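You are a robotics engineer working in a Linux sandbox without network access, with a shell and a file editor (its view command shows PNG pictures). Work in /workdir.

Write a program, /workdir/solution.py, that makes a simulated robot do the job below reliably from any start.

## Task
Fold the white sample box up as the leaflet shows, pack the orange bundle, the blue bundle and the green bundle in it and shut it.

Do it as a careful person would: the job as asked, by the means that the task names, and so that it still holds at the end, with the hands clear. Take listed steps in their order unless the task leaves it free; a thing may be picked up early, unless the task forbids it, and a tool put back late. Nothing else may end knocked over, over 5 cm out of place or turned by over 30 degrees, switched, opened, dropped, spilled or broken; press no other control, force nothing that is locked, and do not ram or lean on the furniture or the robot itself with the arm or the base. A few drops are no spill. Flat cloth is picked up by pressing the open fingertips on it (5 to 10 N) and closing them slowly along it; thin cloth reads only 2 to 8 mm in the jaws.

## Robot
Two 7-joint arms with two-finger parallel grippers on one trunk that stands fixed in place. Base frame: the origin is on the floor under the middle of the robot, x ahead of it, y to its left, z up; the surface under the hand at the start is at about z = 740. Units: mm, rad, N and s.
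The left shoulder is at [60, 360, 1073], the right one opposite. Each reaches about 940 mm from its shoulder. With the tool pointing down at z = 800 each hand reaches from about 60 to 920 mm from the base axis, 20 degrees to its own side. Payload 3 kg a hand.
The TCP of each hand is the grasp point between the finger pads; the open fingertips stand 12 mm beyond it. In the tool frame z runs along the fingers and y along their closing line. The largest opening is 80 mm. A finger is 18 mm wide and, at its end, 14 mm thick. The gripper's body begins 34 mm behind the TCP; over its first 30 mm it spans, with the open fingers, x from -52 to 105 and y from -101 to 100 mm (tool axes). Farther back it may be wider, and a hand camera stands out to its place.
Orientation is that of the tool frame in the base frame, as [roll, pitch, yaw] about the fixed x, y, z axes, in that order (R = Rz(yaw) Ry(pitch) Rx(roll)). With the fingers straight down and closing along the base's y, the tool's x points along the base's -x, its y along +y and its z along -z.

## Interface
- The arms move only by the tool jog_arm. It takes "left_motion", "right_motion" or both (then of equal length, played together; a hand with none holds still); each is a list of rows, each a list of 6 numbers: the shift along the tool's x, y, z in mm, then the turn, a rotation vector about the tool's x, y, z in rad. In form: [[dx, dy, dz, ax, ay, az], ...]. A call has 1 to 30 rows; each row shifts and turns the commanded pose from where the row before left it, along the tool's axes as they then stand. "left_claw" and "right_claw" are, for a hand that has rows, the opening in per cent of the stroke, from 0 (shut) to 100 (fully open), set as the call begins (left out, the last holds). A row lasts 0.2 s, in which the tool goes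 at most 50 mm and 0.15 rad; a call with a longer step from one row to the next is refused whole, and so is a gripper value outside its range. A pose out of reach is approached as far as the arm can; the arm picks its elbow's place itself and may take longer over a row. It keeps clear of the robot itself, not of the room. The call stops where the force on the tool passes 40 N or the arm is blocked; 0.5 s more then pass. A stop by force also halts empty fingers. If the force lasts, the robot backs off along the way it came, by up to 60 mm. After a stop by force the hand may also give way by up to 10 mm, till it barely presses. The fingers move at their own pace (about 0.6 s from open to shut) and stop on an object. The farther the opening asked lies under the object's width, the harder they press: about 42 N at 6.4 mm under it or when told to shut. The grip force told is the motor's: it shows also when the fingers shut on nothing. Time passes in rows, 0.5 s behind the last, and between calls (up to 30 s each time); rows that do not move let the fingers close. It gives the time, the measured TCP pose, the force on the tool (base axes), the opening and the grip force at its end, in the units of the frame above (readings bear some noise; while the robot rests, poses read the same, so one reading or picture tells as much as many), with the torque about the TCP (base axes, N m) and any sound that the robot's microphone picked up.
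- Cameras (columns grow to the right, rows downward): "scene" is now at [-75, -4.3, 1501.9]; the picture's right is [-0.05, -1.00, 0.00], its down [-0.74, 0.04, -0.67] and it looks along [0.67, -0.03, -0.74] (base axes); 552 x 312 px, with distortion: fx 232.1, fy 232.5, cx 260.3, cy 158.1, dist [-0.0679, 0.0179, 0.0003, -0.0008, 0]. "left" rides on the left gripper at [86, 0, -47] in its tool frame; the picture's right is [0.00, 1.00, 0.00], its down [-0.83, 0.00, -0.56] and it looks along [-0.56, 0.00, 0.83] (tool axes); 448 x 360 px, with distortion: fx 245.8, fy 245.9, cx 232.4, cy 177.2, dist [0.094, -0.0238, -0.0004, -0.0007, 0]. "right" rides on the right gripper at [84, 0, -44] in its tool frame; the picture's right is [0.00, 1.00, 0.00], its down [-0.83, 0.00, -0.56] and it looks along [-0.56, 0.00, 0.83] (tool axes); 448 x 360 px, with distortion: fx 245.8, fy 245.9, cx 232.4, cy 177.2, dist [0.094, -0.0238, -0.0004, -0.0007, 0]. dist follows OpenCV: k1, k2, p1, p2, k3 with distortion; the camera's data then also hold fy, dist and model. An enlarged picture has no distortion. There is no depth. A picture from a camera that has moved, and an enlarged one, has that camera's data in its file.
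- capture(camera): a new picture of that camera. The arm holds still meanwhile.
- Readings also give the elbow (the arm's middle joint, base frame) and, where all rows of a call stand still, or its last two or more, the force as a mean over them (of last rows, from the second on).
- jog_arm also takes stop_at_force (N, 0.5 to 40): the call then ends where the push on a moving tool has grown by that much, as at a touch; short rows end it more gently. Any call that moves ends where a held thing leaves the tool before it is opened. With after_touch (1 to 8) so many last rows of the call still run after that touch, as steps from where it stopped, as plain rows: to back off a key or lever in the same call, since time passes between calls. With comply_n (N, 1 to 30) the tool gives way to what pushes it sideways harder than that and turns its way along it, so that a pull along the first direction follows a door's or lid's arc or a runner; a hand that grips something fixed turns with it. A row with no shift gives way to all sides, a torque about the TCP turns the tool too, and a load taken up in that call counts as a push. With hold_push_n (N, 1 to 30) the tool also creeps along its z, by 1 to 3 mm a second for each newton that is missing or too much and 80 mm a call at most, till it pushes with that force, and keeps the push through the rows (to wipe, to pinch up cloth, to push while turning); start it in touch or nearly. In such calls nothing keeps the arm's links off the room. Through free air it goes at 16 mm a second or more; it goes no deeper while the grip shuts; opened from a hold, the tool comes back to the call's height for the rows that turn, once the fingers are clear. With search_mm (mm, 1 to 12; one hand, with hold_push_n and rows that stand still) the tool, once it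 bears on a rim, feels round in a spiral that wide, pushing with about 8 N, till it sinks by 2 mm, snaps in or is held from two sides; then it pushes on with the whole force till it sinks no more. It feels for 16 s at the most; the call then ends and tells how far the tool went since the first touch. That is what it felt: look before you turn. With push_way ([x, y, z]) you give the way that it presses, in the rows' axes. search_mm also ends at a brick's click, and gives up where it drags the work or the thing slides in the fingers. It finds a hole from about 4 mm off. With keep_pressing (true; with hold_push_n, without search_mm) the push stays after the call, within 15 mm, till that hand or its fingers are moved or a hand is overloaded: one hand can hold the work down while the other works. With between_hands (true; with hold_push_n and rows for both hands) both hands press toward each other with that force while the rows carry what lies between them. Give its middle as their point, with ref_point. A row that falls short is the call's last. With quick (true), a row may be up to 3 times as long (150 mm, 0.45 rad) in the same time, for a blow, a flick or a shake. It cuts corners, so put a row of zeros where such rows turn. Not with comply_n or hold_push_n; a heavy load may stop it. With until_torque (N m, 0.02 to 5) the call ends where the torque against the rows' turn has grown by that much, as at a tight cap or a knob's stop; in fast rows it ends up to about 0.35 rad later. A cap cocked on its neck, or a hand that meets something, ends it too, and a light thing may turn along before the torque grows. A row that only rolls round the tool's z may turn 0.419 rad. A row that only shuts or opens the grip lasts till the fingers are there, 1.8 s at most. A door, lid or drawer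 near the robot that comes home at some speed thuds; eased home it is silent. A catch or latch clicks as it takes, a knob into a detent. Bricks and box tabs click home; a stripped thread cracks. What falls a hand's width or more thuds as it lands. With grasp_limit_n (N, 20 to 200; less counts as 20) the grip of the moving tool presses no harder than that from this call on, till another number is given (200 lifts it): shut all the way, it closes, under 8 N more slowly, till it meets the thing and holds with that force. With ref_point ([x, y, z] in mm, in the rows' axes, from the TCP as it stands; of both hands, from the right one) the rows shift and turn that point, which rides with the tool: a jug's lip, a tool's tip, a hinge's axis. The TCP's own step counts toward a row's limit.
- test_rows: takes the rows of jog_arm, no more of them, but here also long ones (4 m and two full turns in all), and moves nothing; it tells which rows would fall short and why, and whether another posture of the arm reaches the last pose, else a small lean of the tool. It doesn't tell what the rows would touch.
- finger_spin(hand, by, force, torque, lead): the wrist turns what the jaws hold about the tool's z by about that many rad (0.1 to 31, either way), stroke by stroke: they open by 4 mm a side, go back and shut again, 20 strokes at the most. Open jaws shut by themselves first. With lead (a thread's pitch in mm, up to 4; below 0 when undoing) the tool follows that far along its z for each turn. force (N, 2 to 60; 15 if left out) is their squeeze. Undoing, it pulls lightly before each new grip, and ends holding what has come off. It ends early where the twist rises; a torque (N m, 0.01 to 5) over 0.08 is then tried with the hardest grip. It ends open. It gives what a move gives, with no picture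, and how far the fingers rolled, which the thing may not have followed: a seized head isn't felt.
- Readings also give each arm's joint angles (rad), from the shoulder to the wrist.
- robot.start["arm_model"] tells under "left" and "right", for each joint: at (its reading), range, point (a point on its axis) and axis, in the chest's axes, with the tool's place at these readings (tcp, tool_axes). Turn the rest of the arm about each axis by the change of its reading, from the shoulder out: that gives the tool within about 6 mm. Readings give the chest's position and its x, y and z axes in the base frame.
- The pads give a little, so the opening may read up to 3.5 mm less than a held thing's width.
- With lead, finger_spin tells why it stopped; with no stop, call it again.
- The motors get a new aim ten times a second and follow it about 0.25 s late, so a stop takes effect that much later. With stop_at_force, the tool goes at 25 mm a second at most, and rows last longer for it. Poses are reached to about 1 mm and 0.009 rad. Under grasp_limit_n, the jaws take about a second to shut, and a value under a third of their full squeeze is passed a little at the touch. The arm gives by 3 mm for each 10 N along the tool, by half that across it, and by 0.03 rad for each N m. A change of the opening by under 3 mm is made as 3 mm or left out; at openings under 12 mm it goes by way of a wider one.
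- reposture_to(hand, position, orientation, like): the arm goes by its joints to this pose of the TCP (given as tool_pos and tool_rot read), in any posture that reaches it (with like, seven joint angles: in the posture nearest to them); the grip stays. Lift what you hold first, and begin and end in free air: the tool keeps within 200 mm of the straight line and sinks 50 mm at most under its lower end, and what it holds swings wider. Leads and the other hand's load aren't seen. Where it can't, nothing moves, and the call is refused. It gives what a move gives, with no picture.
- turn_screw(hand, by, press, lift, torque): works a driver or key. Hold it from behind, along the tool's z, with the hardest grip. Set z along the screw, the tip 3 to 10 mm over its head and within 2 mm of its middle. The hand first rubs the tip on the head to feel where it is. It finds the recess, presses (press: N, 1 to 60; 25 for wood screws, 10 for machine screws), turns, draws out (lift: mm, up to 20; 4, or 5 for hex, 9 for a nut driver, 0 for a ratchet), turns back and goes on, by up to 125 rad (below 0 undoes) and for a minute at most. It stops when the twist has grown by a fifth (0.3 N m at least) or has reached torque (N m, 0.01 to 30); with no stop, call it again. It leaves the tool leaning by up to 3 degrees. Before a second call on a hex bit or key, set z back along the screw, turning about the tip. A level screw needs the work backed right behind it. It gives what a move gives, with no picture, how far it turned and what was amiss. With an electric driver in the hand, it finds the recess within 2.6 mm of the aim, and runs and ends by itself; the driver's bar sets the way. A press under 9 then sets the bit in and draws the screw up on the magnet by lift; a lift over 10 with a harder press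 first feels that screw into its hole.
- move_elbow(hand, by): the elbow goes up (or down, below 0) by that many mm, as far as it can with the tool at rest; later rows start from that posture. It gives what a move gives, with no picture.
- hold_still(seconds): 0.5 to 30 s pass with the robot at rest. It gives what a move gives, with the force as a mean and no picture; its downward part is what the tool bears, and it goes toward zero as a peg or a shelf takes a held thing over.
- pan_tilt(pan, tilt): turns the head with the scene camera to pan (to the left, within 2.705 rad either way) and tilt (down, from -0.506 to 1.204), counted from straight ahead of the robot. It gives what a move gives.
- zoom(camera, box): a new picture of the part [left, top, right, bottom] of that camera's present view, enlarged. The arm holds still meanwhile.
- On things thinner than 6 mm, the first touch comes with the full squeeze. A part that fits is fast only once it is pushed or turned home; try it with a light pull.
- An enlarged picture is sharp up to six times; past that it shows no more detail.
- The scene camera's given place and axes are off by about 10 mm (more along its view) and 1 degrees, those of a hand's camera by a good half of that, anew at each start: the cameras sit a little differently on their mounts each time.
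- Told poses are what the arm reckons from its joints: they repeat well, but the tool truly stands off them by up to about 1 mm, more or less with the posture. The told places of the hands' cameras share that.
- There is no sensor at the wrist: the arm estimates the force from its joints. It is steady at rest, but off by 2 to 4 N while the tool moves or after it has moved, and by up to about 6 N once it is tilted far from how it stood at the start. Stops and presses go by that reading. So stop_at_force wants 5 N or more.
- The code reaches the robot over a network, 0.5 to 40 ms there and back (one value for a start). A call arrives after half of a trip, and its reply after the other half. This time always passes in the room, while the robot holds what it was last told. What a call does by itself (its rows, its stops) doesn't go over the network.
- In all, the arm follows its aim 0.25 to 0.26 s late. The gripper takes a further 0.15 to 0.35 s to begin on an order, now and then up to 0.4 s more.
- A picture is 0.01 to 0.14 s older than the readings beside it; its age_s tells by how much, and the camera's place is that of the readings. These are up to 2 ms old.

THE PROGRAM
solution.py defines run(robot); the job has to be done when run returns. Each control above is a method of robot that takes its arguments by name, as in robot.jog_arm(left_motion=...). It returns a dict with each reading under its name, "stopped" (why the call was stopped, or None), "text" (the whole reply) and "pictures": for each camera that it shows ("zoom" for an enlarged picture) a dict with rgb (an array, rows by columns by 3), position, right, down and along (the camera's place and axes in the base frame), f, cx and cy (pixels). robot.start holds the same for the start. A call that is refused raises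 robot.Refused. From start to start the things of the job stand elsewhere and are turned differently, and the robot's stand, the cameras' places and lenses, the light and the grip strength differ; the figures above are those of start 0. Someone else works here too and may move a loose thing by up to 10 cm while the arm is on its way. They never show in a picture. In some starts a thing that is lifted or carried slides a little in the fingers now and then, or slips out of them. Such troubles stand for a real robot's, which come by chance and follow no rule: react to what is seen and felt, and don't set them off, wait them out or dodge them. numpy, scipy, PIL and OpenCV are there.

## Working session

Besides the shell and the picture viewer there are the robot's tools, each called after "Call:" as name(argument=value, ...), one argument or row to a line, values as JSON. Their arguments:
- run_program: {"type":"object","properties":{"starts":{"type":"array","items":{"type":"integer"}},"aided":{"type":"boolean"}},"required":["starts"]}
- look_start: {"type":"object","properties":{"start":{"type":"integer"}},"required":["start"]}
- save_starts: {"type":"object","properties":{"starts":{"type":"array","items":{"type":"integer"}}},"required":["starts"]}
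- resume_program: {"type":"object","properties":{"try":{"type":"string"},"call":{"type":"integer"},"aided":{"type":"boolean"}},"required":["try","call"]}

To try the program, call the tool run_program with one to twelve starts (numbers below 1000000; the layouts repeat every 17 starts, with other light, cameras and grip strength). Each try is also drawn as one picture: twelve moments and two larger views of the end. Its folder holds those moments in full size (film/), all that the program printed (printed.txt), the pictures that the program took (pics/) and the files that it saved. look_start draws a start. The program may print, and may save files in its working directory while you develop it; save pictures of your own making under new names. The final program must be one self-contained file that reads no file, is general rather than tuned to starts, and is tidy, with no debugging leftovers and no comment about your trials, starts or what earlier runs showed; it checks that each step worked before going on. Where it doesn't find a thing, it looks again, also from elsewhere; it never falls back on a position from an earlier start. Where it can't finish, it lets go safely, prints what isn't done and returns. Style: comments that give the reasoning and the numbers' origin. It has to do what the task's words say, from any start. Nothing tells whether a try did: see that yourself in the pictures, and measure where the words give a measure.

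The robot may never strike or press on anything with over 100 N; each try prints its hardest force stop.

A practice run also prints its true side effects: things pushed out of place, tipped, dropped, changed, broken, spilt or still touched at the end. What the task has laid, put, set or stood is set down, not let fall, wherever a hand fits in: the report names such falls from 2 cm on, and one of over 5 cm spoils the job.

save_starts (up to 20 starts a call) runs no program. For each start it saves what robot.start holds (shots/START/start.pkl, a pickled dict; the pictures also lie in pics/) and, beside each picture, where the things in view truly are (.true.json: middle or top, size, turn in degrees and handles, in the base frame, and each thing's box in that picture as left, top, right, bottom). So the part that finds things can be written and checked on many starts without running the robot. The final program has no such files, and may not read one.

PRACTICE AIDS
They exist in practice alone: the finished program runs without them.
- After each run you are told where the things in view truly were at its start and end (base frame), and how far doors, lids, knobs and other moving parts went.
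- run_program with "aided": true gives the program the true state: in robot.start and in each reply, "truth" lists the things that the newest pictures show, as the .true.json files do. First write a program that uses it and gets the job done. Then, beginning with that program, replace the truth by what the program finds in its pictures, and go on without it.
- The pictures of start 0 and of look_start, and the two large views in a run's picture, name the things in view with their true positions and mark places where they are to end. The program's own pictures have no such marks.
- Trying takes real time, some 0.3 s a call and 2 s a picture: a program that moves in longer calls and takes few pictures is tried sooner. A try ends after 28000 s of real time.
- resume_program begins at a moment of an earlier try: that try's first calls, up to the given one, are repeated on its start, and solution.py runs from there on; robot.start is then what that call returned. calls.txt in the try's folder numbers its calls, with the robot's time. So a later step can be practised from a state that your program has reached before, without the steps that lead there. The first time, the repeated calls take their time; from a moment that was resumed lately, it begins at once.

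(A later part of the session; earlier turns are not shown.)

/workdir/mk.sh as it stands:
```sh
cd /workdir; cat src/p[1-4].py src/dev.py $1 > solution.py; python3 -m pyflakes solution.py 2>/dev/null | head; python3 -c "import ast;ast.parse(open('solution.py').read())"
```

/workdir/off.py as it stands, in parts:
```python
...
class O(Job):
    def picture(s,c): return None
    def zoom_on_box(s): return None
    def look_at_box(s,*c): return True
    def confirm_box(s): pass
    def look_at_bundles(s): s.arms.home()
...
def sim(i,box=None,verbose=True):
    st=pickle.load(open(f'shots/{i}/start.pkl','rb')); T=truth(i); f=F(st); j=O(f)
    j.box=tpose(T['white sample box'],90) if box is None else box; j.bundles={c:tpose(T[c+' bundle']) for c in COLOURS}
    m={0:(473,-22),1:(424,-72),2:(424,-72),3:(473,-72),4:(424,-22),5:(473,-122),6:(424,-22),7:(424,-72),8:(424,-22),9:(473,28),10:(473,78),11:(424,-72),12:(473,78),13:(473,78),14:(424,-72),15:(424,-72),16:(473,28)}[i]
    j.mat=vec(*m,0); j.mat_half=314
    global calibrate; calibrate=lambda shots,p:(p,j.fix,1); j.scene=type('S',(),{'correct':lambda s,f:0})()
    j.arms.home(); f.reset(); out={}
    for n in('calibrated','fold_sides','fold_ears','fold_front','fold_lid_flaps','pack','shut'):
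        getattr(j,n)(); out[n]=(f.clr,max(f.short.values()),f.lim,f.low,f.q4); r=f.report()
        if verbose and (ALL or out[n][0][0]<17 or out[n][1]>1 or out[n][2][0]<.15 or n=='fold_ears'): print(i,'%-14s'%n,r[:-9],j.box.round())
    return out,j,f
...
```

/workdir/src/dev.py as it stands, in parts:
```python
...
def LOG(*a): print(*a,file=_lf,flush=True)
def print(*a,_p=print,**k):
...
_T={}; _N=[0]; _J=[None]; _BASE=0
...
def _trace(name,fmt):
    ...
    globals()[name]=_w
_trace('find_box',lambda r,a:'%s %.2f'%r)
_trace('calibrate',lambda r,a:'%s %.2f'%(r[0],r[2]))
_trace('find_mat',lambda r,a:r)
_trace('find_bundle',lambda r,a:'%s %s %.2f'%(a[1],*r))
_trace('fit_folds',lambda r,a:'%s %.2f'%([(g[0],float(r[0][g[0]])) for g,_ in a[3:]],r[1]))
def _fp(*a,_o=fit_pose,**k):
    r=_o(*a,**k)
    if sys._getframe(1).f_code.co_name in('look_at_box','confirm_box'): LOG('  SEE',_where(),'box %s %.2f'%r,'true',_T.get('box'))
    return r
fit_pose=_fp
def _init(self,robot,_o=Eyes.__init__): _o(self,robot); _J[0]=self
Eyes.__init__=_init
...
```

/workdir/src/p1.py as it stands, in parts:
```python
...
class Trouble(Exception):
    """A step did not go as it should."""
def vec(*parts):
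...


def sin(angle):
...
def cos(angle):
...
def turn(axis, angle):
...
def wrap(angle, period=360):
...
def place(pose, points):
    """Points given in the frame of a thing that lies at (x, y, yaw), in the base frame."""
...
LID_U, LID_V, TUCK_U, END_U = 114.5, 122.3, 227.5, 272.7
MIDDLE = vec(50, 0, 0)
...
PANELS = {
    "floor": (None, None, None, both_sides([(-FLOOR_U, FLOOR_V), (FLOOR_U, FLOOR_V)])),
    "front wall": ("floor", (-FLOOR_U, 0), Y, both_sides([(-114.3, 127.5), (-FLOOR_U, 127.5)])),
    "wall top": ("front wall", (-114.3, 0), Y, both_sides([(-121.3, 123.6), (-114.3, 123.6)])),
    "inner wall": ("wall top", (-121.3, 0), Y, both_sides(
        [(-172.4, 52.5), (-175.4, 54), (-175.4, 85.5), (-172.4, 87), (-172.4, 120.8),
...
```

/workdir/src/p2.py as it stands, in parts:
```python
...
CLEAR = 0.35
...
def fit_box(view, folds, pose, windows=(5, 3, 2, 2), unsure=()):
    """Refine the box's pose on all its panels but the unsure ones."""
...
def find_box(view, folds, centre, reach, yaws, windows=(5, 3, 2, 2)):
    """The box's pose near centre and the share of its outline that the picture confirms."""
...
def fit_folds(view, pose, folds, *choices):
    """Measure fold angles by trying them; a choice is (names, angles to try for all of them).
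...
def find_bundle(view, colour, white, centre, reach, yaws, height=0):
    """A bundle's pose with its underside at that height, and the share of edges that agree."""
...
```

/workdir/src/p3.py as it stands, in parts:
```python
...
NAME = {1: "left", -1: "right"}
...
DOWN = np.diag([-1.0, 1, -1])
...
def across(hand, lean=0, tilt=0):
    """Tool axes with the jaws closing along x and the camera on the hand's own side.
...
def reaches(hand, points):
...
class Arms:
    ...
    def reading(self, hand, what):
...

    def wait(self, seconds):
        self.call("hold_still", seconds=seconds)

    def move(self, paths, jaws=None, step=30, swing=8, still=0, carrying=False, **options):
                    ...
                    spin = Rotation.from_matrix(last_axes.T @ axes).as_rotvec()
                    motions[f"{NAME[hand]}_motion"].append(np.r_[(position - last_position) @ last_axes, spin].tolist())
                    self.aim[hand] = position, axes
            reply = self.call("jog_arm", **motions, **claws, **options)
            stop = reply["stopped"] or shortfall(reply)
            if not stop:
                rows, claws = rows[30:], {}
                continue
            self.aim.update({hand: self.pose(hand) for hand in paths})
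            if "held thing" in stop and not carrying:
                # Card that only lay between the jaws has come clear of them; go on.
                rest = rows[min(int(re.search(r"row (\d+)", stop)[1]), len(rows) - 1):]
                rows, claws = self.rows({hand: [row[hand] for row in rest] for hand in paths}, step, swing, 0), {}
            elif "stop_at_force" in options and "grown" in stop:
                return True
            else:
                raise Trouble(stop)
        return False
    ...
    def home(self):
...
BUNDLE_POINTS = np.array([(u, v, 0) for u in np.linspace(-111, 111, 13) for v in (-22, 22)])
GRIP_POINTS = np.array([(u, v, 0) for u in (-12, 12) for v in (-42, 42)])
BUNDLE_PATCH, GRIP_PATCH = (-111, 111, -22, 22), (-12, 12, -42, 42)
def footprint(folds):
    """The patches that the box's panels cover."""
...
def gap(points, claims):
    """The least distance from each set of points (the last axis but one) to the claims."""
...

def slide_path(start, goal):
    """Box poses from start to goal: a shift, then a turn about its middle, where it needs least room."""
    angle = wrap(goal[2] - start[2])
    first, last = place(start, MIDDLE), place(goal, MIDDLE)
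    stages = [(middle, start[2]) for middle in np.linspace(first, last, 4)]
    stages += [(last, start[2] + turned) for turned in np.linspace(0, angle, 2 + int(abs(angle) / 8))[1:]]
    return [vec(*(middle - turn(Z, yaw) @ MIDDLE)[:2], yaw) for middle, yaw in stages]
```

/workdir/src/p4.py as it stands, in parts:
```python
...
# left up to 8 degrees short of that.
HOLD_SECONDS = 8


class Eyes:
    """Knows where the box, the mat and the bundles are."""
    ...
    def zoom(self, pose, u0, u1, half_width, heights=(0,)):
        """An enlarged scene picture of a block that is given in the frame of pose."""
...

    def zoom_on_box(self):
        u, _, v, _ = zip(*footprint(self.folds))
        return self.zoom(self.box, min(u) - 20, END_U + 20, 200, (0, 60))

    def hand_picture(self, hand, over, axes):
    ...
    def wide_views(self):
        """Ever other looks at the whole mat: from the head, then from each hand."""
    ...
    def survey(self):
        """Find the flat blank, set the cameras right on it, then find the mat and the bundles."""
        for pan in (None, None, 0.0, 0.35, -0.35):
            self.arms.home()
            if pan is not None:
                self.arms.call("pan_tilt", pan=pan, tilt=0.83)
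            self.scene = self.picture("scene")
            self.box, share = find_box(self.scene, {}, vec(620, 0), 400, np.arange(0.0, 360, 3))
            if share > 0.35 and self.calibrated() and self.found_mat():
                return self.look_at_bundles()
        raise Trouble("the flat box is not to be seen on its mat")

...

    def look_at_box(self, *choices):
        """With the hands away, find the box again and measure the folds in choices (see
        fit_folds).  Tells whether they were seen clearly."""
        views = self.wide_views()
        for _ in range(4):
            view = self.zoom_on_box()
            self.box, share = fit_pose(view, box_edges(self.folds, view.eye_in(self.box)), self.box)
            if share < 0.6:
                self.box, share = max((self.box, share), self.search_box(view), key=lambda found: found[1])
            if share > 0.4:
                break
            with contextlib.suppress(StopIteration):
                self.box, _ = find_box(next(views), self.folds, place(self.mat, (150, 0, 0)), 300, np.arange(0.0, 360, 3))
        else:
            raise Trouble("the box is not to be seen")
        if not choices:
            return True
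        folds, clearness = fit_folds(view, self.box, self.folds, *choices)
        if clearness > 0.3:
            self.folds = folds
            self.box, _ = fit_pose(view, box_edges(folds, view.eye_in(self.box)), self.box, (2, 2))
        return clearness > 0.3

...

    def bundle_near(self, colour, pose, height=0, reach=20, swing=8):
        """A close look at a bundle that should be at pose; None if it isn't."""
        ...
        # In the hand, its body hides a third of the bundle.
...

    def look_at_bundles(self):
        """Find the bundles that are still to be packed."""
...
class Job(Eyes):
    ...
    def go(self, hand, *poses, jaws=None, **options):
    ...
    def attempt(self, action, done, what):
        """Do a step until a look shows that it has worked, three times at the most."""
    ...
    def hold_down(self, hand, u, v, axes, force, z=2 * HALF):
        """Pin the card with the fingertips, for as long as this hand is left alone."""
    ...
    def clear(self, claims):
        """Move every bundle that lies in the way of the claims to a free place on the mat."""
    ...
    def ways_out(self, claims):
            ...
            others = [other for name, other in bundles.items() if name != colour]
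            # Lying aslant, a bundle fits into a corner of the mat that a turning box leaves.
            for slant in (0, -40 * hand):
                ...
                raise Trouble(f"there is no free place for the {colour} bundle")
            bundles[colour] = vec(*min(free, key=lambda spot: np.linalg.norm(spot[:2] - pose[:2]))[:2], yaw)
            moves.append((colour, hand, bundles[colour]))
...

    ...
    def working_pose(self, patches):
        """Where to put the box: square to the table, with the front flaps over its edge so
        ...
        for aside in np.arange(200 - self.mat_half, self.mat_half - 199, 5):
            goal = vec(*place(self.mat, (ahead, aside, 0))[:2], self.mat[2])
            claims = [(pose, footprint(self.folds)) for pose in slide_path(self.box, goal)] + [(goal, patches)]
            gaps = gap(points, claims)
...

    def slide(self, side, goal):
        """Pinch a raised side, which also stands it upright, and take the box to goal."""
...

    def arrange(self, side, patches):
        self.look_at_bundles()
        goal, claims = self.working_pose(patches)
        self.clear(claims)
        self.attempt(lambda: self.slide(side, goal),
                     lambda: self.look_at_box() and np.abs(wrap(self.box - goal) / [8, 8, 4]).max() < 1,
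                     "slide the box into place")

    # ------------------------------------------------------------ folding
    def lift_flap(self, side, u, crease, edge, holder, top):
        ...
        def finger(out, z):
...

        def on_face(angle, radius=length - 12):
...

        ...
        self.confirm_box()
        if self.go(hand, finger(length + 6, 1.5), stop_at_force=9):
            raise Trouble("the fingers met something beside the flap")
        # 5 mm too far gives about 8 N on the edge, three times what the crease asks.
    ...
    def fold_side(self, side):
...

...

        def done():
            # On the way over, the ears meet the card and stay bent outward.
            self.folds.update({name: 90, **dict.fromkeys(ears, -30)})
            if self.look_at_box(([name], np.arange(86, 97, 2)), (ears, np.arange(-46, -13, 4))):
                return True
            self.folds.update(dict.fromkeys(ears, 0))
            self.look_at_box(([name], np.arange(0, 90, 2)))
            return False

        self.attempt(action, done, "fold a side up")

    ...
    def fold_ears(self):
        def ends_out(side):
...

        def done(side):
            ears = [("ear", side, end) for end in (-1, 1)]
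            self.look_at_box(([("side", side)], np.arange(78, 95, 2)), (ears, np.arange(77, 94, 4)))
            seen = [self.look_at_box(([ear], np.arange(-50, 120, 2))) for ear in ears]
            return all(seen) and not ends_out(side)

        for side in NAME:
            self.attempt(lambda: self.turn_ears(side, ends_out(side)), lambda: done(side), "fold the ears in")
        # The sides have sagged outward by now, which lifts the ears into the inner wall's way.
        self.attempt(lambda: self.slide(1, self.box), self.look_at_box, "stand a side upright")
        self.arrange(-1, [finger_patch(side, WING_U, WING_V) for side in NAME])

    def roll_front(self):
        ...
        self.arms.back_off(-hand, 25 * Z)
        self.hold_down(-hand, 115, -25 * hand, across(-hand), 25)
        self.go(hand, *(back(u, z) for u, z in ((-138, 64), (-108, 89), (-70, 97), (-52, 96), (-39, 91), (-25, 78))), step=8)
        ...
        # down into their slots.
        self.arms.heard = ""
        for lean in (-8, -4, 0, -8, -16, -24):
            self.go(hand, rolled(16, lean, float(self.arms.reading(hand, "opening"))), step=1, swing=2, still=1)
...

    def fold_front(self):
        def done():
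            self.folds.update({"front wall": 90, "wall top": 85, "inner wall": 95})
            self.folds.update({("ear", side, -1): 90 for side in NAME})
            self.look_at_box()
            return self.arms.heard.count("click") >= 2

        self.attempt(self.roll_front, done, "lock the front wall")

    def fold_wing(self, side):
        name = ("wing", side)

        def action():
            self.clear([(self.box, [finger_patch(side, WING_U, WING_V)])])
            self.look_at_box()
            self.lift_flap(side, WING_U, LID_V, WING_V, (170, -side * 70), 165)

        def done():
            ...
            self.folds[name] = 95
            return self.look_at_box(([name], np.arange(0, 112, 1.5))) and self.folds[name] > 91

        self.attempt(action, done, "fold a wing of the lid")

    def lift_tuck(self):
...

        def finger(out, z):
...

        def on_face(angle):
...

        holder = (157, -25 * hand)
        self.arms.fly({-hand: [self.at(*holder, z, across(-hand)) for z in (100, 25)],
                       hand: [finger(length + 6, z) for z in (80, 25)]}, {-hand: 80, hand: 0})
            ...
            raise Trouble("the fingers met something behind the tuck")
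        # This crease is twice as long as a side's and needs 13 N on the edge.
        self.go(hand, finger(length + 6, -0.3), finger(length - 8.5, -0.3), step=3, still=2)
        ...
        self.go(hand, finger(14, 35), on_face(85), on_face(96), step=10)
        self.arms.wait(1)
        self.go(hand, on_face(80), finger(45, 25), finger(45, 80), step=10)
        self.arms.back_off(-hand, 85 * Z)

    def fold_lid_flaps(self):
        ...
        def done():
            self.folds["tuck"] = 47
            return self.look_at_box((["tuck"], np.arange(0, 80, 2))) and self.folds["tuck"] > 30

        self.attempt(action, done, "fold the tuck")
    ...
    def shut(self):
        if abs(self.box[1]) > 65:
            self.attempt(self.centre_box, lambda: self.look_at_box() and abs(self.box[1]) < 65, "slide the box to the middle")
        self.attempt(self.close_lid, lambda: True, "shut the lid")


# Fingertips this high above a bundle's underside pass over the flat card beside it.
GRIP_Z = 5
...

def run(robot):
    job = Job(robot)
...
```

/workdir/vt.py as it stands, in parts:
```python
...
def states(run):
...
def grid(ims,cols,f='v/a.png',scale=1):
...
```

```bash
cd /workdir && python3 - <<'E'
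p='src/p3.py'; s=open(p).read()
def rep(a,b,n=1):
    global s
    assert s.count(a)>=1,a
    assert n==0 or s.count(a)==n,(a,s.count(a))
    s=s.replace(a,b)
rep('''    def wait(self, seconds):''','''    def take_aim(self, hand):
        """After a stop, the robot's aim is where the tool would be without its load: the arm
        gives 0.3 mm a newton along the tool and half that across it."""
        position, axes = self.pose(hand)
        self.aim[hand] = position - axes @ (vec(0.15, 0.15, 0.3) * (self.reading(hand, "wrist_force") @ axes)), axes

    def wait(self, seconds):''')
rep('''            self.aim.update({hand: self.pose(hand) for hand in paths})
            if "held''','''            for hand in paths:
                self.take_aim(hand)
            if "held''')
a=s.index("def slide_path(")
s=s[:a]+'''def slide_path(start, goal):
    """Box poses from start to goal, with the turn made about its middle, where it needs least room."""
    angle = wrap(goal[2] - start[2])
    first, last = place(start, MIDDLE), place(goal, MIDDLE)
    # A long turn is made further forward, to leave the mat's back corners to the bundles.
    pivot = last - abs(angle) / 4 * X
    stages = [(middle, start[2]) for middle in np.linspace(first, pivot, 4)]
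    stages += [(pivot, start[2] + turned) for turned in np.linspace(0, angle, 2 + int(abs(angle) / 8))[1:]]
    return [vec(*(middle - turn(Z, yaw) @ MIDDLE)[:2], yaw) for middle, yaw in stages + [(last, start[2] + angle)]]
'''
open(p,'w').write(s)

p='src/p4.py'; s=open(p).read()
a=s.index("# Fingertips this high above"); b=s.index("def run(robot)")
consts=s[a:b].rstrip()+"\n"; s=s[:a]+s[b:]
rep("HOLD_SECONDS = 8\n","HOLD_SECONDS = 8\n"+consts)
rep('''    def zoom_on_box(self):
        u, _, v, _ = zip(*footprint(self.folds))
        return self.zoom(self.box, min(u) - 20, END_U + 20, 200, (0, 60))
''','''    def zoom_on_box(self, names=PANELS):
        u, v = np.concatenate([PANELS[name][3] for name in names]).T
        return self.zoom(self.box, u.min() - 15, u.max() + 15, np.abs(v).max() + 15, (0, 60))
''')
rep('''find_box(self.scene, {}, vec(620, 0), 400, np.arange(0.0, 360, 3))
            if share > 0.35 and''','''find_box(self.scene, {}, vec(620, 0), 400, np.arange(0.0, 360, 3), (8, 6, 5))
            if share > 0.5 and''')
rep('''            self.box, share = find_box(self.scene,''','''            # The windows are wide because the camera is not yet set right.
            self.box, share = find_box(self.scene,''')
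a=s.index("    def look_at_box(self"); b=s.index("    def bundle_near(")
s=s[:a]+'''    def look_at_box(self, unsure=()):
        """With the hands away, find the box again by all its panels but the unsure ones."""
        views = self.wide_views()
        for _ in range(4):
            self.box, share = self.refind_box(self.zoom_on_box(), unsure)
            if share > 0.45:
                return
            for view in itertools.islice(views, 1):
                self.box, _ = find_box(view, self.folds, place(self.mat, (150, 0, 0)), 300, np.arange(0.0, 360, 3))
        raise Trouble("the box is not to be seen")

    def refind_box(self, view, unsure=()):
        """The box's pose, where it was unless it fits clearly better elsewhere, and the fit."""
        here = fit_box(view, self.folds, self.box, unsure=unsure)
        if here[1] > 0.7:
            return here
        elsewhere = find_box(view, self.folds, self.box, 120, self.box[2] + np.arange(-30, 31, 3))[0]
        elsewhere = fit_box(view, self.folds, elsewhere, unsure=unsure)
        return elsewhere if elsewhere[1] > here[1] + 0.1 else here

    def confirm_box(self):
        """With the hands over it and hiding much of it, make sure nobody has moved the box."""
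        pose, _ = self.refind_box(self.zoom_on_box(), ["tuck"])
        if np.abs(pose - self.box).max() > 3.5:
            self.box = pose
            raise Trouble("the box has been moved")

    def close_views(self, names):
        """Ever other looks at some of the box's panels: from the head, then from each hand."""
        yield self.zoom_on_box(names)
        u, v = np.concatenate([PANELS[name][3] for name in names]).mean(0)
        for hand in NAME:
            view = self.hand_picture(hand, place(self.box, (u, v / 2, 210)) + vec(-70, hand * 50, 0), DOWN)
            self.arms.home()
            yield view

    def measure(self, *choices):
        """Measure folds (see fit_folds) and note those of the clearest look."""
        names = [name for group, _ in choices for name in group]
        looks = []
        for view in self.close_views(names):
            pose, _ = fit_box(view, self.folds, self.box, (3, 2, 2), names)
            looks.append(fit_folds(view, pose, self.folds, *choices))
            if looks[-1][1] > CLEAR:
                break
        self.folds, _ = max(looks, key=lambda look: look[1])

'''+s[b:]
# parking without slant
a=s.index("            # Lying aslant"); b=s.index("            bundles[colour] = vec(*min(free")
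s=s[:a]+'''            yaw = pose[2] + wrap(-pose[2], 180)
            free = spots[reaches(hand, spots)]
            for points, taken in ((BUNDLE_POINTS, [(self.box, footprint(self.folds)), *claims]),
                                  (BUNDLE_POINTS, [(other, [BUNDLE_PATCH, GRIP_PATCH]) for other in others]),
                                  (GRIP_POINTS, [(other, [BUNDLE_PATCH]) for other in others])):
                free = free[gap(free[:, None] + points, taken) > np.full(len(free), 6)]
            if not len(free):
                raise Trouble(f"there is no free place for the {colour} bundle")
'''+s[b:]
rep('''            goal = vec(*place(self.mat, (ahead, aside, 0))[:2], self.mat[2])
''','''            goal = self.mat + (ahead, aside, 0)
''')
rep('''        self.attempt(lambda: self.slide(side, goal),
                     lambda: self.look_at_box() and np.abs(wrap(self.box - goal) / [8, 8, 4]).max() < 1,
                     "slide the box into place")
''','''
        def done():
            self.look_at_box()
            return np.abs(wrap(self.box - goal) / [8, 8, 4]).max() < 1

        self.attempt(lambda: self.slide(side, goal), done, "slide the box into place")
''')
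a=s.index("            # On the way over, the ears meet"); b=s.index('        self.attempt(action, done, "fold a side up")')
s=s[:a]+'''            # On the way over, the ears meet the card and stay bent outward.
            self.folds.update({name: 90, **dict.fromkeys(ears, -30)})
            self.look_at_box([name, *ears])
            self.measure(([name], np.arange(0, 101, 2)), (ears, (0, -15, -22, -29, -36, -43)))
            return self.folds[name] > 84

'''+s[b:]
a=s.index('''            ears = [("ear", side, end) for end in (-1, 1)]'''); b=s.index("        for side in NAME:\n            self.attempt(lambda: self.turn_ears")
s=s[:a]+'''            ears = [("ear", side, end) for end in (-1, 1)]
            self.look_at_box([("side", side), *ears])
            self.measure(([("side", side)], np.arange(78, 95, 2)), (ears, np.arange(77, 94, 4)))
            for ear in ears:
                self.measure(([ear], np.arange(-50, 120, 2)))
            return not ends_out(side)

'''+s[b:]
rep('''        self.attempt(lambda: self.slide(1, self.box), self.look_at_box, "stand a side upright")
''','''        self.arrange(1, [], self.box)
''')
rep('''    def arrange(self, side, patches):
        self.look_at_bundles()
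        goal, claims = self.working_pose(patches)
        self.clear(claims)

        def done():''','''    def arrange(self, side, patches):
        self.look_at_bundles()
        goal, claims = self.working_pose(patches)
        self.clear(claims)
        self.bring(side, goal)

    def bring(self, side, goal):
        def done():''')
rep("self.arrange(1, [], self.box)","self.bring(1, self.box)")
rep("self.hold_down(-hand, 115, -25 * hand, across(-hand), 25)","self.hold_down(-hand, 115, -25 * hand, across(-hand), 20)")
rep('''        self.arms.heard = ""
        for lean in (-8''','''        for lean in (-8''')
a=s.index("    def fold_front(self):"); b=s.index("    def fold_wing(")
s=s[:a]+'''    def fold_front(self):
        flaps = {"front wall": 90, "wall top": 85, "inner wall": 95, ("ear", 1, -1): 90, ("ear", -1, -1): 90}

        def done():
            # Each of the two tabs clicks as it goes home.
            locked = self.arms.heard.count("click") >= 2
            if locked:
                self.folds.update(flaps)
            self.look_at_box(() if locked else flaps)
            return locked

        self.arms.heard = ""
        self.attempt(self.roll_front, done, "lock the front wall")

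'''+s[b:]
rep('''            return self.look_at_box(([name], np.arange(0, 112, 1.5))) and self.folds[name] > 91
''','''            self.look_at_box([name])
            self.measure(([name], np.arange(0, 112, 1.5)))
            return self.folds[name] > 90
''')
rep('''            return self.look_at_box((["tuck"], np.arange(0, 80, 2))) and self.folds["tuck"] > 30
''','''            self.look_at_box(["tuck"])
            self.measure((["tuck"], np.arange(0, 80, 2)))
            return self.folds["tuck"] > 35
''')
a=s.index("        # This crease is twice as long"); b=s.index("        self.arms.wait(1)\n")
s=s[:a]+'''        # This crease is twice as long as a side's and needs 13 N on the edge, which still creeps
        # down the finger.  So a first lift only makes room to take the edge higher up.
        for under, top in ((1, 42), (11, 63)):
            self.go(hand, finger(length + 6, 25), finger(length + 6, 3))
            self.go(hand, finger(length + 6, -0.3), finger(length - 8.5, -0.3), step=3, still=2)
            self.go(hand, *(finger(length * cos(angle) - 8.5 * (1 - angle / 80), max(length * sin(angle) - under, -0.3))
                            for angle in np.arange(3, top + 1, 3)), step=3)
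        self.go(hand, on_face(85), on_face(96), step=10)
'''+s[b:]
rep('''        if self.go(hand, finger(length + 6, 1.5), stop_at_force=9):
            raise Trouble("the fingers met something behind the tuck")''','''        if self.go(hand, finger(length + 6, 1.5), stop_at_force=9):
            raise Trouble("the fingers met something behind the tuck")''')
rep('''            self.go(hand, finger(length + 6, 25), finger(length + 6, 3))
            self.go(hand, finger(length + 6, -0.3), finger(length - 8.5, -0.3), step=3, still=2)
''','''            self.go(hand, finger(length + 6, 3), step=12)
            self.go(hand, finger(length + 6, -0.3), finger(length - 8.5, -0.3), step=3, still=2)
''')
rep('''            self.attempt(self.centre_box, lambda: self.look_at_box() and abs(self.box[1]) < 65, "slide the box to the middle")
''','''            self.attempt(self.centre_box, lambda: self.look_at_box() or abs(self.box[1]) < 65, "slide the box to the middle")
''')
rep('''self.attempt(self.close_lid, lambda: True, "shut the lid")''','''self.attempt(self.close_lid, lambda: self.zoom(self.box, -90, 90, 150, (0, 90)), "shut the lid")''')
open(p,'w').write(s)

p='src/dev.py'; s=open(p).read()
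a=s.index("def _fp("); b=s.index("def _init(")
s=s[:a]+'''def _rf(self,*a,_o=Eyes.refind_box):
    r=_o(self,*a); t=_T.get('box'); e=wrap(r[0]-vec(*t[:3])-[.5,.5*np.sign(t[1]),0]) if t else r[0]
    LOG('  SEE',sys._getframe(1).f_code.co_name,'box %s %.2f'%r,'err',e,'BAD' if t and np.abs(e).max()>2.2 else 'ok'); return r
Eyes.refind_box=_rf
'''+s[b:]
rep("_trace('find_box',lambda r,a:'%s %.2f'%r)\n","")
rep('''_trace('fit_folds',lambda r,a:'%s %.2f'%([(g[0],float(r[0][g[0]])) for g,_ in a[3:]],r[1]))''','''_K={('ear',-1,-1):'RF',('ear',-1,1):'RB',('ear',1,-1):'LF',('ear',1,1):'LB',('side',-1):'RS',('side',1):'LS','front wall':'FW','back wall':'BW','lid':'LID','tuck':'TK',('wing',-1):'RW',('wing',1):'LW'}
_trace('fit_folds',lambda r,a:'%s %.2f'%(' '.join('%s %s(%s)'%(_K[g[0]],float(r[0][g[0]]),_T.get(_K[g[0]])) for g,_ in a[3:]),r[1]))''')
open(p,'w').write(s)
p='off.py'; s=open(p).read()
rep("    def look_at_box(s,*c): return True\n","    def look_at_box(s,*c): pass\n    def measure(s,*c): pass\n    def zoom(s,*a): return 1\n")
rep("def zoom_on_box(s): return None","def zoom_on_box(s,*a): return None")
rep("j.mat=vec(*m,0); j.mat_half=314","j.mat=vec(m[0]+2,m[1]-3,0); j.mat_half=310")
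open(p,'w').write(s)
E
cat > lg.sh <<'E'
# sh lg.sh run [from-pattern] [width] : compact log
d=$(ls -d /workdir/runs/$1 /workdir/runs/$1_* 2>/dev/null | tail -1)
sed -n "/${2:-.}/,\$p" $d/log.txt | grep -v "SEE.*find_bundle.* \(0\.[6-9]\|1\.\).*\|SEE.* box .* ok$\| home:[0-9]* .*o[0-9.]*$" | sed 's/STATE.*//; s/  */ /g' | cut -c1-${3:-170}
E
cat > sm.sh <<'E'
# sh sm.sh run-prefix : what is out of the ordinary in each try
for d in /workdir/runs/$1*; do echo "== ${d##*/} $(grep '^#' $d/log.txt | tail -1 | cut -d' ' -f1,2)"
grep "PRINT\|STOP\|BAD\|SHORT\|calibrate\b.* 0\.[0-7]\|fit_folds.* \(0\.[0-3].\|-0...\)$" $d/log.txt | grep -v "roll_front.*\(held thing\|SHORT\)\|packed and shut" | sed 's/  */ /g; s/; the commanded pose.*//; s/(the readings.*//' | cut -c1-${2:-190} | head -${3:-14}; done
E
sh mk.sh; time python3 off.py 2 5 10 13 0 2>&1 | tail -30
```

```text
   aside orange 1 [646. 133.  -4.] -> [756. 153.   0.]
   aside blue -1 [ 666. -374.   -5.] -> [ 672. -375.    0.]
2 fold_ears      arms  50 nub/nub | short 0 0 | low 46 lbody | q4min 1.09 | lim 0.38 r4 | xmax 812  [526. -85.   0.]
5 fold_ears      arms  45 nub/bulge | short 0 0 | low 46 lbody | q4min 0.63 | lim 0.22 l2 | xmax 812  [ 526. -155.    0.]
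5 shut           arms  28 nub/l6 | short 0 0 | low 24 rnub | q4min 1.23 | lim 0.07 l7 | xmax 862  [526. -40.   0.]
10 fold_ears      arms  50 nub/nub | short 0 0 | low 46 lbody | q4min 1.27 | lim 0.44 l4 | xmax 812  [526.  30.   0.]
13 fold_ears      arms  50 nub/nub | short 0 0 | low 46 lbody | q4min 1.27 | lim 0.42 l4 | xmax 812  [526.  50.   0.]
13 shut           arms  28 l6/nub | short 0 0 | low 24 lnub | q4min 1.19 | lim 0.14 l4 | xmax 861  [526.  50.   0.]
0 fold_ears      arms  50 nub/nub | short 0 0 | low 46 lbody | q4min 1.25 | lim 0.42 l2 | xmax 812  [526. -60.   0.]
0 shut           arms  28 nub/l6 | short 0 0 | low 24 rnub | q4min 1.16 | lim 0.08 l7 | xmax 861  [526. -60.   0.]
real	0m21.261s
user	0m37.462s
sys	0m0.304s
```

```bash
cd /workdir && python3 - <<'E'
p='src/p4.py'; s=open(p).read()
a=s.index("        # This crease is twice as long"); b=s.index("        self.arms.wait(1)\n")
s=s[:a]+'''        # This crease is twice as long as a side's and needs 13 N on the edge, which still creeps
        # down the finger.  So a first lift only makes room to take the edge higher up.
        lift(1, 42)
        self.go(hand, finger(length + 6, 25), finger(length + 6, 3), step=12)
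        lift(11, 63)
        self.go(hand, on_face(85), on_face(96), step=10)
'''+s[b:]
s=s.replace('''        holder = (157, -25 * hand)
''','''        def lift(under, top):
            self.go(hand, finger(length + 6, -0.3), finger(length - 8.5, -0.3), step=3, still=2)
            self.go(hand, *(finger(length * cos(angle) - 8.5 * (1 - angle / 80), max(length * sin(angle) - under, -0.3))
                            for angle in np.arange(3, top + 1, 3)), step=3)

        holder = (157, -25 * hand)
''')
open(p,'w').write(s)
E
sh mk.sh
```

```text
(no output)
```

Call:
run_program(
  starts=[1,2,5,13],
  aided=true,
)

```text
start 1: the program ran to its end; ended at 655 s after 405 calls; force stops 0; side effects: none; picture: runs/046_start1/film.png
truly, at the start (base frame, mm): white sample box middle [582.0, -143.0, 741.0], turned -95.0 degrees; orange bundle middle [574.0, 111.0, 748.0], turned 1.0 degrees; white sample box inside top [584.0, -143.0, 743.0], turned -95.0 degrees; blue bundle middle [593.0, -362.0, 748.0], turned -171.0 degrees; green bundle middle [601.0, 189.0, 748.0], turned 3.0 degrees; wire staple middle [595.0, -455.0, 757.0], turned -90.0 degrees; wire staple middle [550.0, -455.0, 757.0], turned -90.0 degrees; wire staple middle [640.0, -455.0, 757.0], turned -90.0 degrees; white sample box right side middle [569.0, -296.0, 741.0], turned to 0.0 degrees (shut 90.0, open 0.0); white sample box right back ear middle [657.0, -303.0, 741.0], turned to 0.0 degrees (shut 90.0, open 0.0); white sample box right front ear middle [482.0, -288.0, 741.0], turned to -0.0 degrees (shut 90.0, open 0.0); white sample box right lid wing middle [744.0, -299.0, 741.0], turned to 0.0 degrees (shut 90.0, open 0.0); black thumb nut middle [600.0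, 308.0, 747.0], turned -90.0 degrees; white sample box back wall middle [670.0, -151.0, 741.0], turned to -0.0 degrees (shut 90.0, open 0.0); white sample box left front ear middle [508.0, 17.0, 741.0], turned to -0.0 degrees (shut 90.0, open 0.0); white sample box front wall middle [494.0, -136.0, 741.0], turned to -0.0 degrees (shut 90.0, open 0.0)
truly, at the end (base frame, mm): white sample box middle [534.0, -39.0, 741.0], turned -90.0 degrees; orange bundle middle [537.0, -39.0, 751.0], turned -90.0 degrees; white sample box inside top [536.0, -39.0, 743.0], turned -90.0 degrees; blue bundle middle [536.0, -39.0, 767.0], turned -90.0 degrees; green bundle middle [536.0, -39.0, 783.0], turned -90.0 degrees; wire staple middle [550.0, -455.0, 757.0], turned -90.0 degrees; scrap tray middle [490.0, 410.0, 752.0], turned -90.0 degrees; wire staple middle [595.0, -455.0, 757.0], turned -90.0 degrees; wire staple middle [640.0, -455.0, 757.0], turned -90.0 degrees; black thumb nut middle [600.0, 308.0, 747.0], turned -90.0 degrees; clamp bar middle [670.0, 365.0, 744.0], turned 0.0 degrees; long squeegee middle [663.0, 540.0, 768.0], turned -90.0 degrees; black thumb nut middle [670.0, 308.0, 747.0], turned -90.0 degrees; notched rail middle [520.0, -655.0, 753.0], turned -90.0 degrees; white sample box right lid wing middle [538.0, -159.0, 776.0], turned to 95.9 degrees (shut 90.0, open 0.0); white sample box right side middle [534.0, -165.0, 768.0], turned to 90.7 degrees (shut 90.0, open 0.0)
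truly, parts that move: white sample box right side turns from 90 (shut) to 0 (open) degrees: 0 at the start, 0 to 154.6 on the way, 90.7 at the end; white sample box right back ear turns from 90 (shut) to 0 (open) degrees: 0 at the start, -57.9 to 149.3 on the way, 89.5 at the end; white sample box right front ear turns from 90 (shut) to 0 (open) degrees: -0 at the start, -58 to 146.7 on the way, 89.6 at the end; white sample box right lid wing turns from 90 (shut) to 0 (open) degrees: 0 at the start, 0 to 162.9 on the way, 95.9 at the end; white sample box back wall turns from 90 (shut) to 0 (open) degrees: -0 at the start, -0.9 to 90.5 on the way, 87.6 at the end; white sample box left front ear turns from 90 (shut) to 0 (open) degrees: -0 at the start, -60.4 to 146.5 on the way, 89.6 at the end; white sample box front wall turns from 90 (shut) to 0 (open) degrees: -0 at the start, -0 to 90.7 on the way, 89.5 at the end; white sample box left lid wing turns from 90 (shut) to 0 (open) degrees: 0 at the start, 0 to 162 on the way, 95.6 at the end
While trying to fold the tuck: stopped in row 1 (right hand): the force on the tool changed by as much as was asked; the commanded pose now lies on the row's line, as far along as the tool got
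The box is folded, packed and shut.

start 2: the program ran to its end; ended at 655 s after 392 calls; force stops 0; side effects: none; picture: runs/046_start2/film.png
truly, at the start (base frame, mm): white sample box middle [660.0, -161.0, 741.0], turned 92.0 degrees; orange bundle middle [646.0, 133.0, 748.0], turned -4.0 degrees; white sample box inside top [659.0, -161.0, 743.0], turned 92.0 degrees; blue bundle middle [666.0, -374.0, 748.0], turned -5.0 degrees; green bundle middle [581.0, 208.0, 748.0], turned 0.0 degrees; wire staple middle [550.0, -455.0, 757.0], turned -90.0 degrees; wire staple middle [595.0, -455.0, 757.0], turned -90.0 degrees; wire staple middle [640.0, -455.0, 757.0], turned -90.0 degrees; white sample box left back ear middle [577.0, -317.0, 741.0], turned to 0.0 degrees (shut 90.0, open 0.0); white sample box left lid wing middle [490.0, -307.0, 741.0], turned to 0.0 degrees (shut 90.0, open 0.0); white sample box left side middle [665.0, -314.0, 741.0], turned to 0.0 degrees (shut 90.0, open 0.0); black thumb nut middle [600.0, 308.0, 747.0], turned -90.0 degrees; black thumb nut middle [670.0, 308.0, 747.0], turned -90.0 degrees; white sample box right side middle [656.0, -8.0, 741.0], turned to 0.0 degrees (shut 90.0, open 0.0); white sample box right back ear middle [568.0, -11.0, 741.0], turned to 0.0 degrees (shut 90.0, open 0.0); black thumb nut middle [740.0, 308.0, 747.0], turned -90.0 degrees
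truly, at the end (base frame, mm): white sample box middle [529.0, -40.0, 741.0], turned -90.0 degrees; orange bundle middle [533.0, -39.0, 751.0], turned -89.0 degrees; white sample box inside top [531.0, -40.0, 743.0], turned -90.0 degrees; blue bundle middle [531.0, -40.0, 767.0], turned 90.0 degrees; green bundle middle [533.0, -40.0, 783.0], turned -89.0 degrees; wire staple middle [550.0, -455.0, 757.0], turned -90.0 degrees; scrap tray middle [490.0, 410.0, 752.0], turned -90.0 degrees; wire staple middle [595.0, -455.0, 757.0], turned -90.0 degrees; wire staple middle [640.0, -455.0, 757.0], turned -90.0 degrees; black thumb nut middle [600.0, 308.0, 747.0], turned -90.0 degrees; clamp bar middle [670.0, 365.0, 744.0], turned 0.0 degrees; long squeegee middle [663.0, 540.0, 768.0], turned -90.0 degrees; black thumb nut middle [670.0, 308.0, 747.0], turned -90.0 degrees; notched rail middle [520.0, -655.0, 753.0], turned -90.0 degrees; white sample box right side middle [530.0, -166.0, 768.0], turned to 90.2 degrees (shut 90.0, open 0.0); white sample box right lid wing middle [534.0, -160.0, 776.0], turned to 96.7 degrees (shut 90.0, open 0.0)
truly, parts that move: white sample box left back ear turns from 90 (shut) to 0 (open) degrees: 0 at the start, -62.7 to 147.8 on the way, 89.5 at the end; white sample box left lid wing turns from 90 (shut) to 0 (open) degrees: 0 at the start, 0 to 166.3 on the way, 98.9 at the end; white sample box left side turns from 90 (shut) to 0 (open) degrees: 0 at the start, 0 to 156 on the way, 90.2 at the end; white sample box right side turns from 90 (shut) to 0 (open) degrees: 0 at the start, 0 to 153.8 on the way, 90.2 at the end; white sample box right back ear turns from 90 (shut) to 0 (open) degrees: 0 at the start, -55.3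 to 147.9 on the way, 89.5 at the end; white sample box right front ear turns from 90 (shut) to 0 (open) degrees: -0 at the start, -55.3 to 147.3 on the way, 89.6 at the end; white sample box front wall turns from 90 (shut) to 0 (open) degrees: -0 at the start, -0.2 to 90.6 on the way, 89.5 at the end; white sample box wall top turns from 90 (shut) to 0 (open) degrees: -0 at the start, -0 to 98.5 on the way, 82.1 at the end
The box is folded, packed and shut.

start 5: the program ran to its end; ended at 690 s after 422 calls; force stops 1, the hardest at 40 N; side effects: none; picture: runs/046_start5/film.png
truly, at the start (base frame, mm): white sample box middle [582.0, -170.0, 741.0], turned -68.0 degrees; orange bundle middle [711.0, 88.0, 748.0], turned -170.0 degrees; white sample box inside top [583.0, -169.0, 743.0], turned -68.0 degrees; blue bundle middle [679.0, -400.0, 748.0], turned 2.0 degrees; green bundle middle [680.0, 182.0, 748.0], turned 0.0 degrees; white sample box inner wall middle [445.0, -224.0, 741.0], turned to -0.0 degrees (shut 90.0, open 0.0); white sample box wall top middle [472.0, -214.0, 741.0], turned to -0.0 degrees (shut 90.0, open 0.0); black thumb nut middle [650.0, 258.0, 747.0], turned -90.0 degrees; white sample box front wall middle [500.0, -203.0, 741.0], turned to -0.0 degrees (shut 90.0, open 0.0); white sample box right front ear middle [557.0, -345.0, 741.0], turned to -0.0 degrees (shut 90.0, open 0.0); scrap tray middle [540.0, 360.0, 752.0], turned -90.0 degrees; white sample box left back ear middle [607.0, 4.0, 741.0], turned to 0.0 degrees (shut 90.0, open 0.0); black thumb nut middle [720.0, 258.0, 747.0], turned -90.0 degrees; white sample box left side middle [525.0, -28.0, 741.0], turned to 0.0 degrees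 (shut 90.0, open 0.0); white sample box right side middle [638.0, -312.0, 741.0], turned to 0.0 degrees (shut 90.0, open 0.0); white sample box left lid wing middle [691.0, 25.0, 741.0], turned to 0.0 degrees (shut 90.0, open 0.0)
truly, at the end (base frame, mm): white sample box middle [527.0, -40.0, 741.0], turned -90.0 degrees; orange bundle middle [529.0, -40.0, 751.0], turned 90.0 degrees; white sample box inside top [528.0, -40.0, 743.0], turned -90.0 degrees; blue bundle middle [530.0, -40.0, 767.0], turned 90.0 degrees; green bundle middle [530.0, -41.0, 783.0], turned -90.0 degrees; scrap tray middle [540.0, 360.0, 752.0], turned -90.0 degrees; wire staple middle [600.0, -505.0, 757.0], turned -90.0 degrees; wire staple middle [645.0, -505.0, 757.0], turned -90.0 degrees; wire staple middle [690.0, -505.0, 757.0], turned -90.0 degrees; new rubber middle [534.0, 625.0, 744.0], turned -90.0 degrees; black thumb nut middle [650.0, 258.0, 747.0], turned -90.0 degrees; long squeegee middle [713.0, 490.0, 768.0], turned -90.0 degrees; white sample box right side middle [527.0, -167.0, 768.0], turned to 89.3 degrees (shut 90.0, open 0.0); white sample box right lid wing middle [531.0, -160.0, 776.0], turned to 96.0 degrees (shut 90.0, open 0.0); clamp bar middle [720.0, 315.0, 744.0], turned 0.0 degrees; white sample box right front ear middle [468.0, -138.0, 768.0], turned to 89.6 degrees (shut 90.0, open 0.0)
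truly, parts that move: white sample box inner wall turns from 90 (shut) to 0 (open) degrees: -0 at the start, -0 to 109.4 on the way, 96.4 at the end; white sample box wall top turns from 90 (shut) to 0 (open) degrees: -0 at the start, -0 to 98.5 on the way, 82.8 at the end; white sample box front wall turns from 90 (shut) to 0 (open) degrees: -0 at the start, -0 to 90.6 on the way, 89.5 at the end; white sample box right front ear turns from 90 (shut) to 0 (open) degrees: -0 at the start, -62 to 148.4 on the way, 89.6 at the end; white sample box left back ear turns from 90 (shut) to 0 (open) degrees: 0 at the start, -50 to 149.1 on the way, 89.5 at the end; white sample box left side turns from 90 (shut) to 0 (open) degrees: 0 at the start, 0 to 152.3 on the way, 90.3 at the end; white sample box right side turns from 90 (shut) to 0 (open) degrees: 0 at the start, 0 to 155.8 on the way, 89.3 at the end; white sample box left lid wing turns from 90 (shut) to 0 (open) degrees: 0 at the start, 0 to 161.1 on the way, 95.4 at the end
While trying to fold a side up: stopped in row 4 (left hand): the force on the tool passed its limit at 40 N (the readings are from after the stop); the commanded pose is now the measured one
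While trying to fold the ears in: left hand out of reach, approached as far as the arm can: row 4 (row 4: the arm is stretched; short by 8.0 mm and 0.0 rad)
While trying to fold the tuck: the box has been moved
The box is folded, packed and shut.

start 13: the program ran to its end; ended at 586 s after 356 calls; force stops 0; side effects: none; picture: runs/046_start13/film.png
truly, at the start (base frame, mm): white sample box middle [607.0, 37.0, 741.0], turned -95.0 degrees; orange bundle middle [793.0, 286.0, 748.0], turned -1.0 degrees; white sample box inside top [609.0, 37.0, 743.0], turned -95.0 degrees; blue bundle middle [622.0, -199.0, 748.0], turned 7.0 degrees; green bundle middle [679.0, 354.0, 748.0], turned 0.0 degrees; white sample box right back ear middle [680.0, -124.0, 741.0], turned to 0.0 degrees (shut 90.0, open 0.0); white sample box right side middle [593.0, -116.0, 741.0], turned to 0.0 degrees (shut 90.0, open 0.0); white sample box right lid wing middle [768.0, -120.0, 741.0], turned to 0.0 degrees (shut 90.0, open 0.0); wire staple middle [645.0, -305.0, 757.0], turned -90.0 degrees; white sample box right front ear middle [506.0, -107.0, 741.0], turned to -0.0 degrees (shut 90.0, open 0.0); wire staple middle [600.0, -305.0, 757.0], turned -90.0 degrees; wire staple middle [690.0, -305.0, 757.0], turned -90.0 degrees; white sample box back wall middle [695.0, 29.0, 741.0], turned to -0.0 degrees (shut 90.0, open 0.0); white sample box left front ear middle [534.0, 197.0, 741.0], turned to -0.0 degrees (shut 90.0, open 0.0); white sample box lid middle [778.0, 21.0, 741.0], turned to -0.0 degrees (shut 90.0, open 0.0); white sample box front wall middle [519.0, 45.0, 741.0], turned to -0.0 degrees (shut 90.0, open 0.0)
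truly, at the end (base frame, mm): white sample box middle [529.0, 44.0, 741.0], turned -91.0 degrees; orange bundle middle [535.0, 43.0, 751.0], turned -91.0 degrees; white sample box inside top [531.0, 44.0, 743.0], turned -91.0 degrees; blue bundle middle [533.0, 44.0, 767.0], turned 89.0 degrees; notched rail middle [570.0, -505.0, 753.0], turned -90.0 degrees; wire staple middle [600.0, -305.0, 757.0], turned -90.0 degrees; scrap tray middle [540.0, 560.0, 752.0], turned -90.0 degrees; black thumb nut middle [650.0, 458.0, 747.0], turned -90.0 degrees; wire staple middle [645.0, -305.0, 757.0], turned -90.0 degrees; wire staple middle [690.0, -305.0, 757.0], turned -90.0 degrees; black thumb nut middle [720.0, 458.0, 747.0], turned -90.0 degrees; white sample box left side middle [532.0, 170.0, 768.0], turned to 90.1 degrees (shut 90.0, open 0.0); white sample box left lid wing middle [536.0, 164.0, 775.0], turned to 95.7 degrees (shut 90.0, open 0.0); clamp bar middle [720.0, 515.0, 744.0], turned 0.0 degrees; white sample box left back ear middle [589.0, 140.0, 768.0], turned to 89.5 degrees (shut 90.0, open 0.0); black thumb nut middle [790.0, 458.0, 747.0], turned -90.0 degrees
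truly, parts that move: white sample box right back ear turns from 90 (shut) to 0 (open) degrees: 0 at the start, -56 to 147.6 on the way, 89.5 at the end; white sample box right side turns from 90 (shut) to 0 (open) degrees: 0 at the start, 0 to 154 on the way, 90.4 at the end; white sample box right lid wing turns from 90 (shut) to 0 (open) degrees: 0 at the start, 0 to 163.6 on the way, 96.5 at the end; white sample box right front ear turns from 90 (shut) to 0 (open) degrees: -0 at the start, -56.1 to 148.3 on the way, 89.6 at the end; white sample box back wall turns from 90 (shut) to 0 (open) degrees: -0 at the start, -0.3 to 90.5 on the way, 87.6 at the end; white sample box left front ear turns from 90 (shut) to 0 (open) degrees: -0 at the start, -56.4 to 147.8 on the way, 89.6 at the end; white sample box lid turns from 90 (shut) to 0 (open) degrees: -0 at the start, -0 to 92.3 on the way, 92.3 at the end; white sample box front wall turns from 90 (shut) to 0 (open) degrees: -0 at the start, -0.1 to 90.7 on the way, 89.5 at the end
The box is folded, packed and shut.
```

```bash
cd /workdir; sh sm.sh 046 200 22; cat > /tmp/a.py <<'E'
exec(open('vt.py').read())
ims=[]
for i in (1,2,5,13):
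    s=states(f'046_start{i}')[-1]; print(i,s['call'],s['pic']['rgb'].shape,{k:s['T'][k] for k in('box','BW','LID','TK','FW','WT','IW','LW','RW','LS','RS')}); ims.append(s['pic']['rgb'])
grid(ims,2)
E
python3 /tmp/a.py
```

```text
== 046_start1 #404 t655
#267 t443 lift_tuck:1205 r F[2 1 2] d[0.6 0.1 8.7] o0.0 STOP stopped in row 1 (right hand): the force on the tool changed by as much as was asked
PRINT While trying to fold the tuck: stopped in row 1 (right hand): the force on the tool changed by as much as was asked
== 046_start13 #355 t586
== 046_start2 #391 t655
== 046_start5 #421 t690
#42 t56 lift_flap:1017 l F[ 2 0 -2] d[-1.8 8.8 0.9] o9.8 box=(583,-171,22,0) STOP stopped in row 4 (left hand): the force on the tool passed its limit at 40 N 
PRINT While trying to fold a side up: stopped in row 4 (left hand): the force on the tool passed its limit at 40 N 
#142 t229 hold_down:871 l F[-1 0 -2] d[-1.9 1.3 18.9] o55.7 SHORT left row 4 (row 4: the arm is stretched; short by 8.0 mm and 0.0 rad)
PRINT While trying to fold the ears in: left hand out of reach, approached as far as the arm can: row 4 (row 4: the arm is stretched; short by 8.0 mm and 0.0 rad)
#156 t250 hold_down:873 l F[-2 -3 13] d[-3.3 -1. 3.4] o55.7 box=(525,-178,0,0) SHORT left row 2 (row 2: the arm is stretched; short by 0.0 mm and 0.0 rad)
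#288 t477 hold_down:873 l F[ -3 -11 26] d[-0.8 -5. 3.4] o79.8 box=(529,-159,-1,0) SHORT left row 3 (row 3: the arm is stretched; short by 0.0 mm and 0.0 rad)
PRINT While trying to fold the tuck: the box has been moved
#309 t504 hold_down:873 l F[-6 -8 24] d[-2. -5.2 3.4] o79.8 box=(526,-161,-1,0) SHORT left row 3 (row 3: the arm is stretched; short by 0.0 mm and 0.0 rad)
1 405 (315, 552, 3) {'box': (534, -39, 0, 0), 'BW': 87.4, 'LID': 91.2, 'TK': 88.4, 'FW': 89.5, 'WT': 81.8, 'IW': 97.6, 'LW': 95.9, 'RW': 95.9, 'LS': 90.6, 'RS': 90.8}
2 392 (315, 552, 3) {'box': (529, -40, 0, 0), 'BW': 87.2, 'LID': 91.6, 'TK': 88.1, 'FW': 89.5, 'WT': 82.1, 'IW': 97.1, 'LW': 99.1, 'RW': 96.7, 'LS': 90.3, 'RS': 90.5}
5 422 (315, 552, 3) {'box': (527, -40, 0, 0), 'BW': 87.2, 'LID': 92.0, 'TK': 87.7, 'FW': 89.5, 'WT': 83.2, 'IW': 96.4, 'LW': 95.4, 'RW': 96.3, 'LS': 90.4, 'RS': 89.3}
13 356 (315, 552, 3) {'box': (529, 44, -1, 0), 'BW': 87.6, 'LID': 92.3, 'TK': 87.4, 'FW': 89.5, 'WT': 80.7, 'IW': 98.7, 'LW': 95.7, 'RW': 96.9, 'LS': 90.1, 'RS': 90.6}
```

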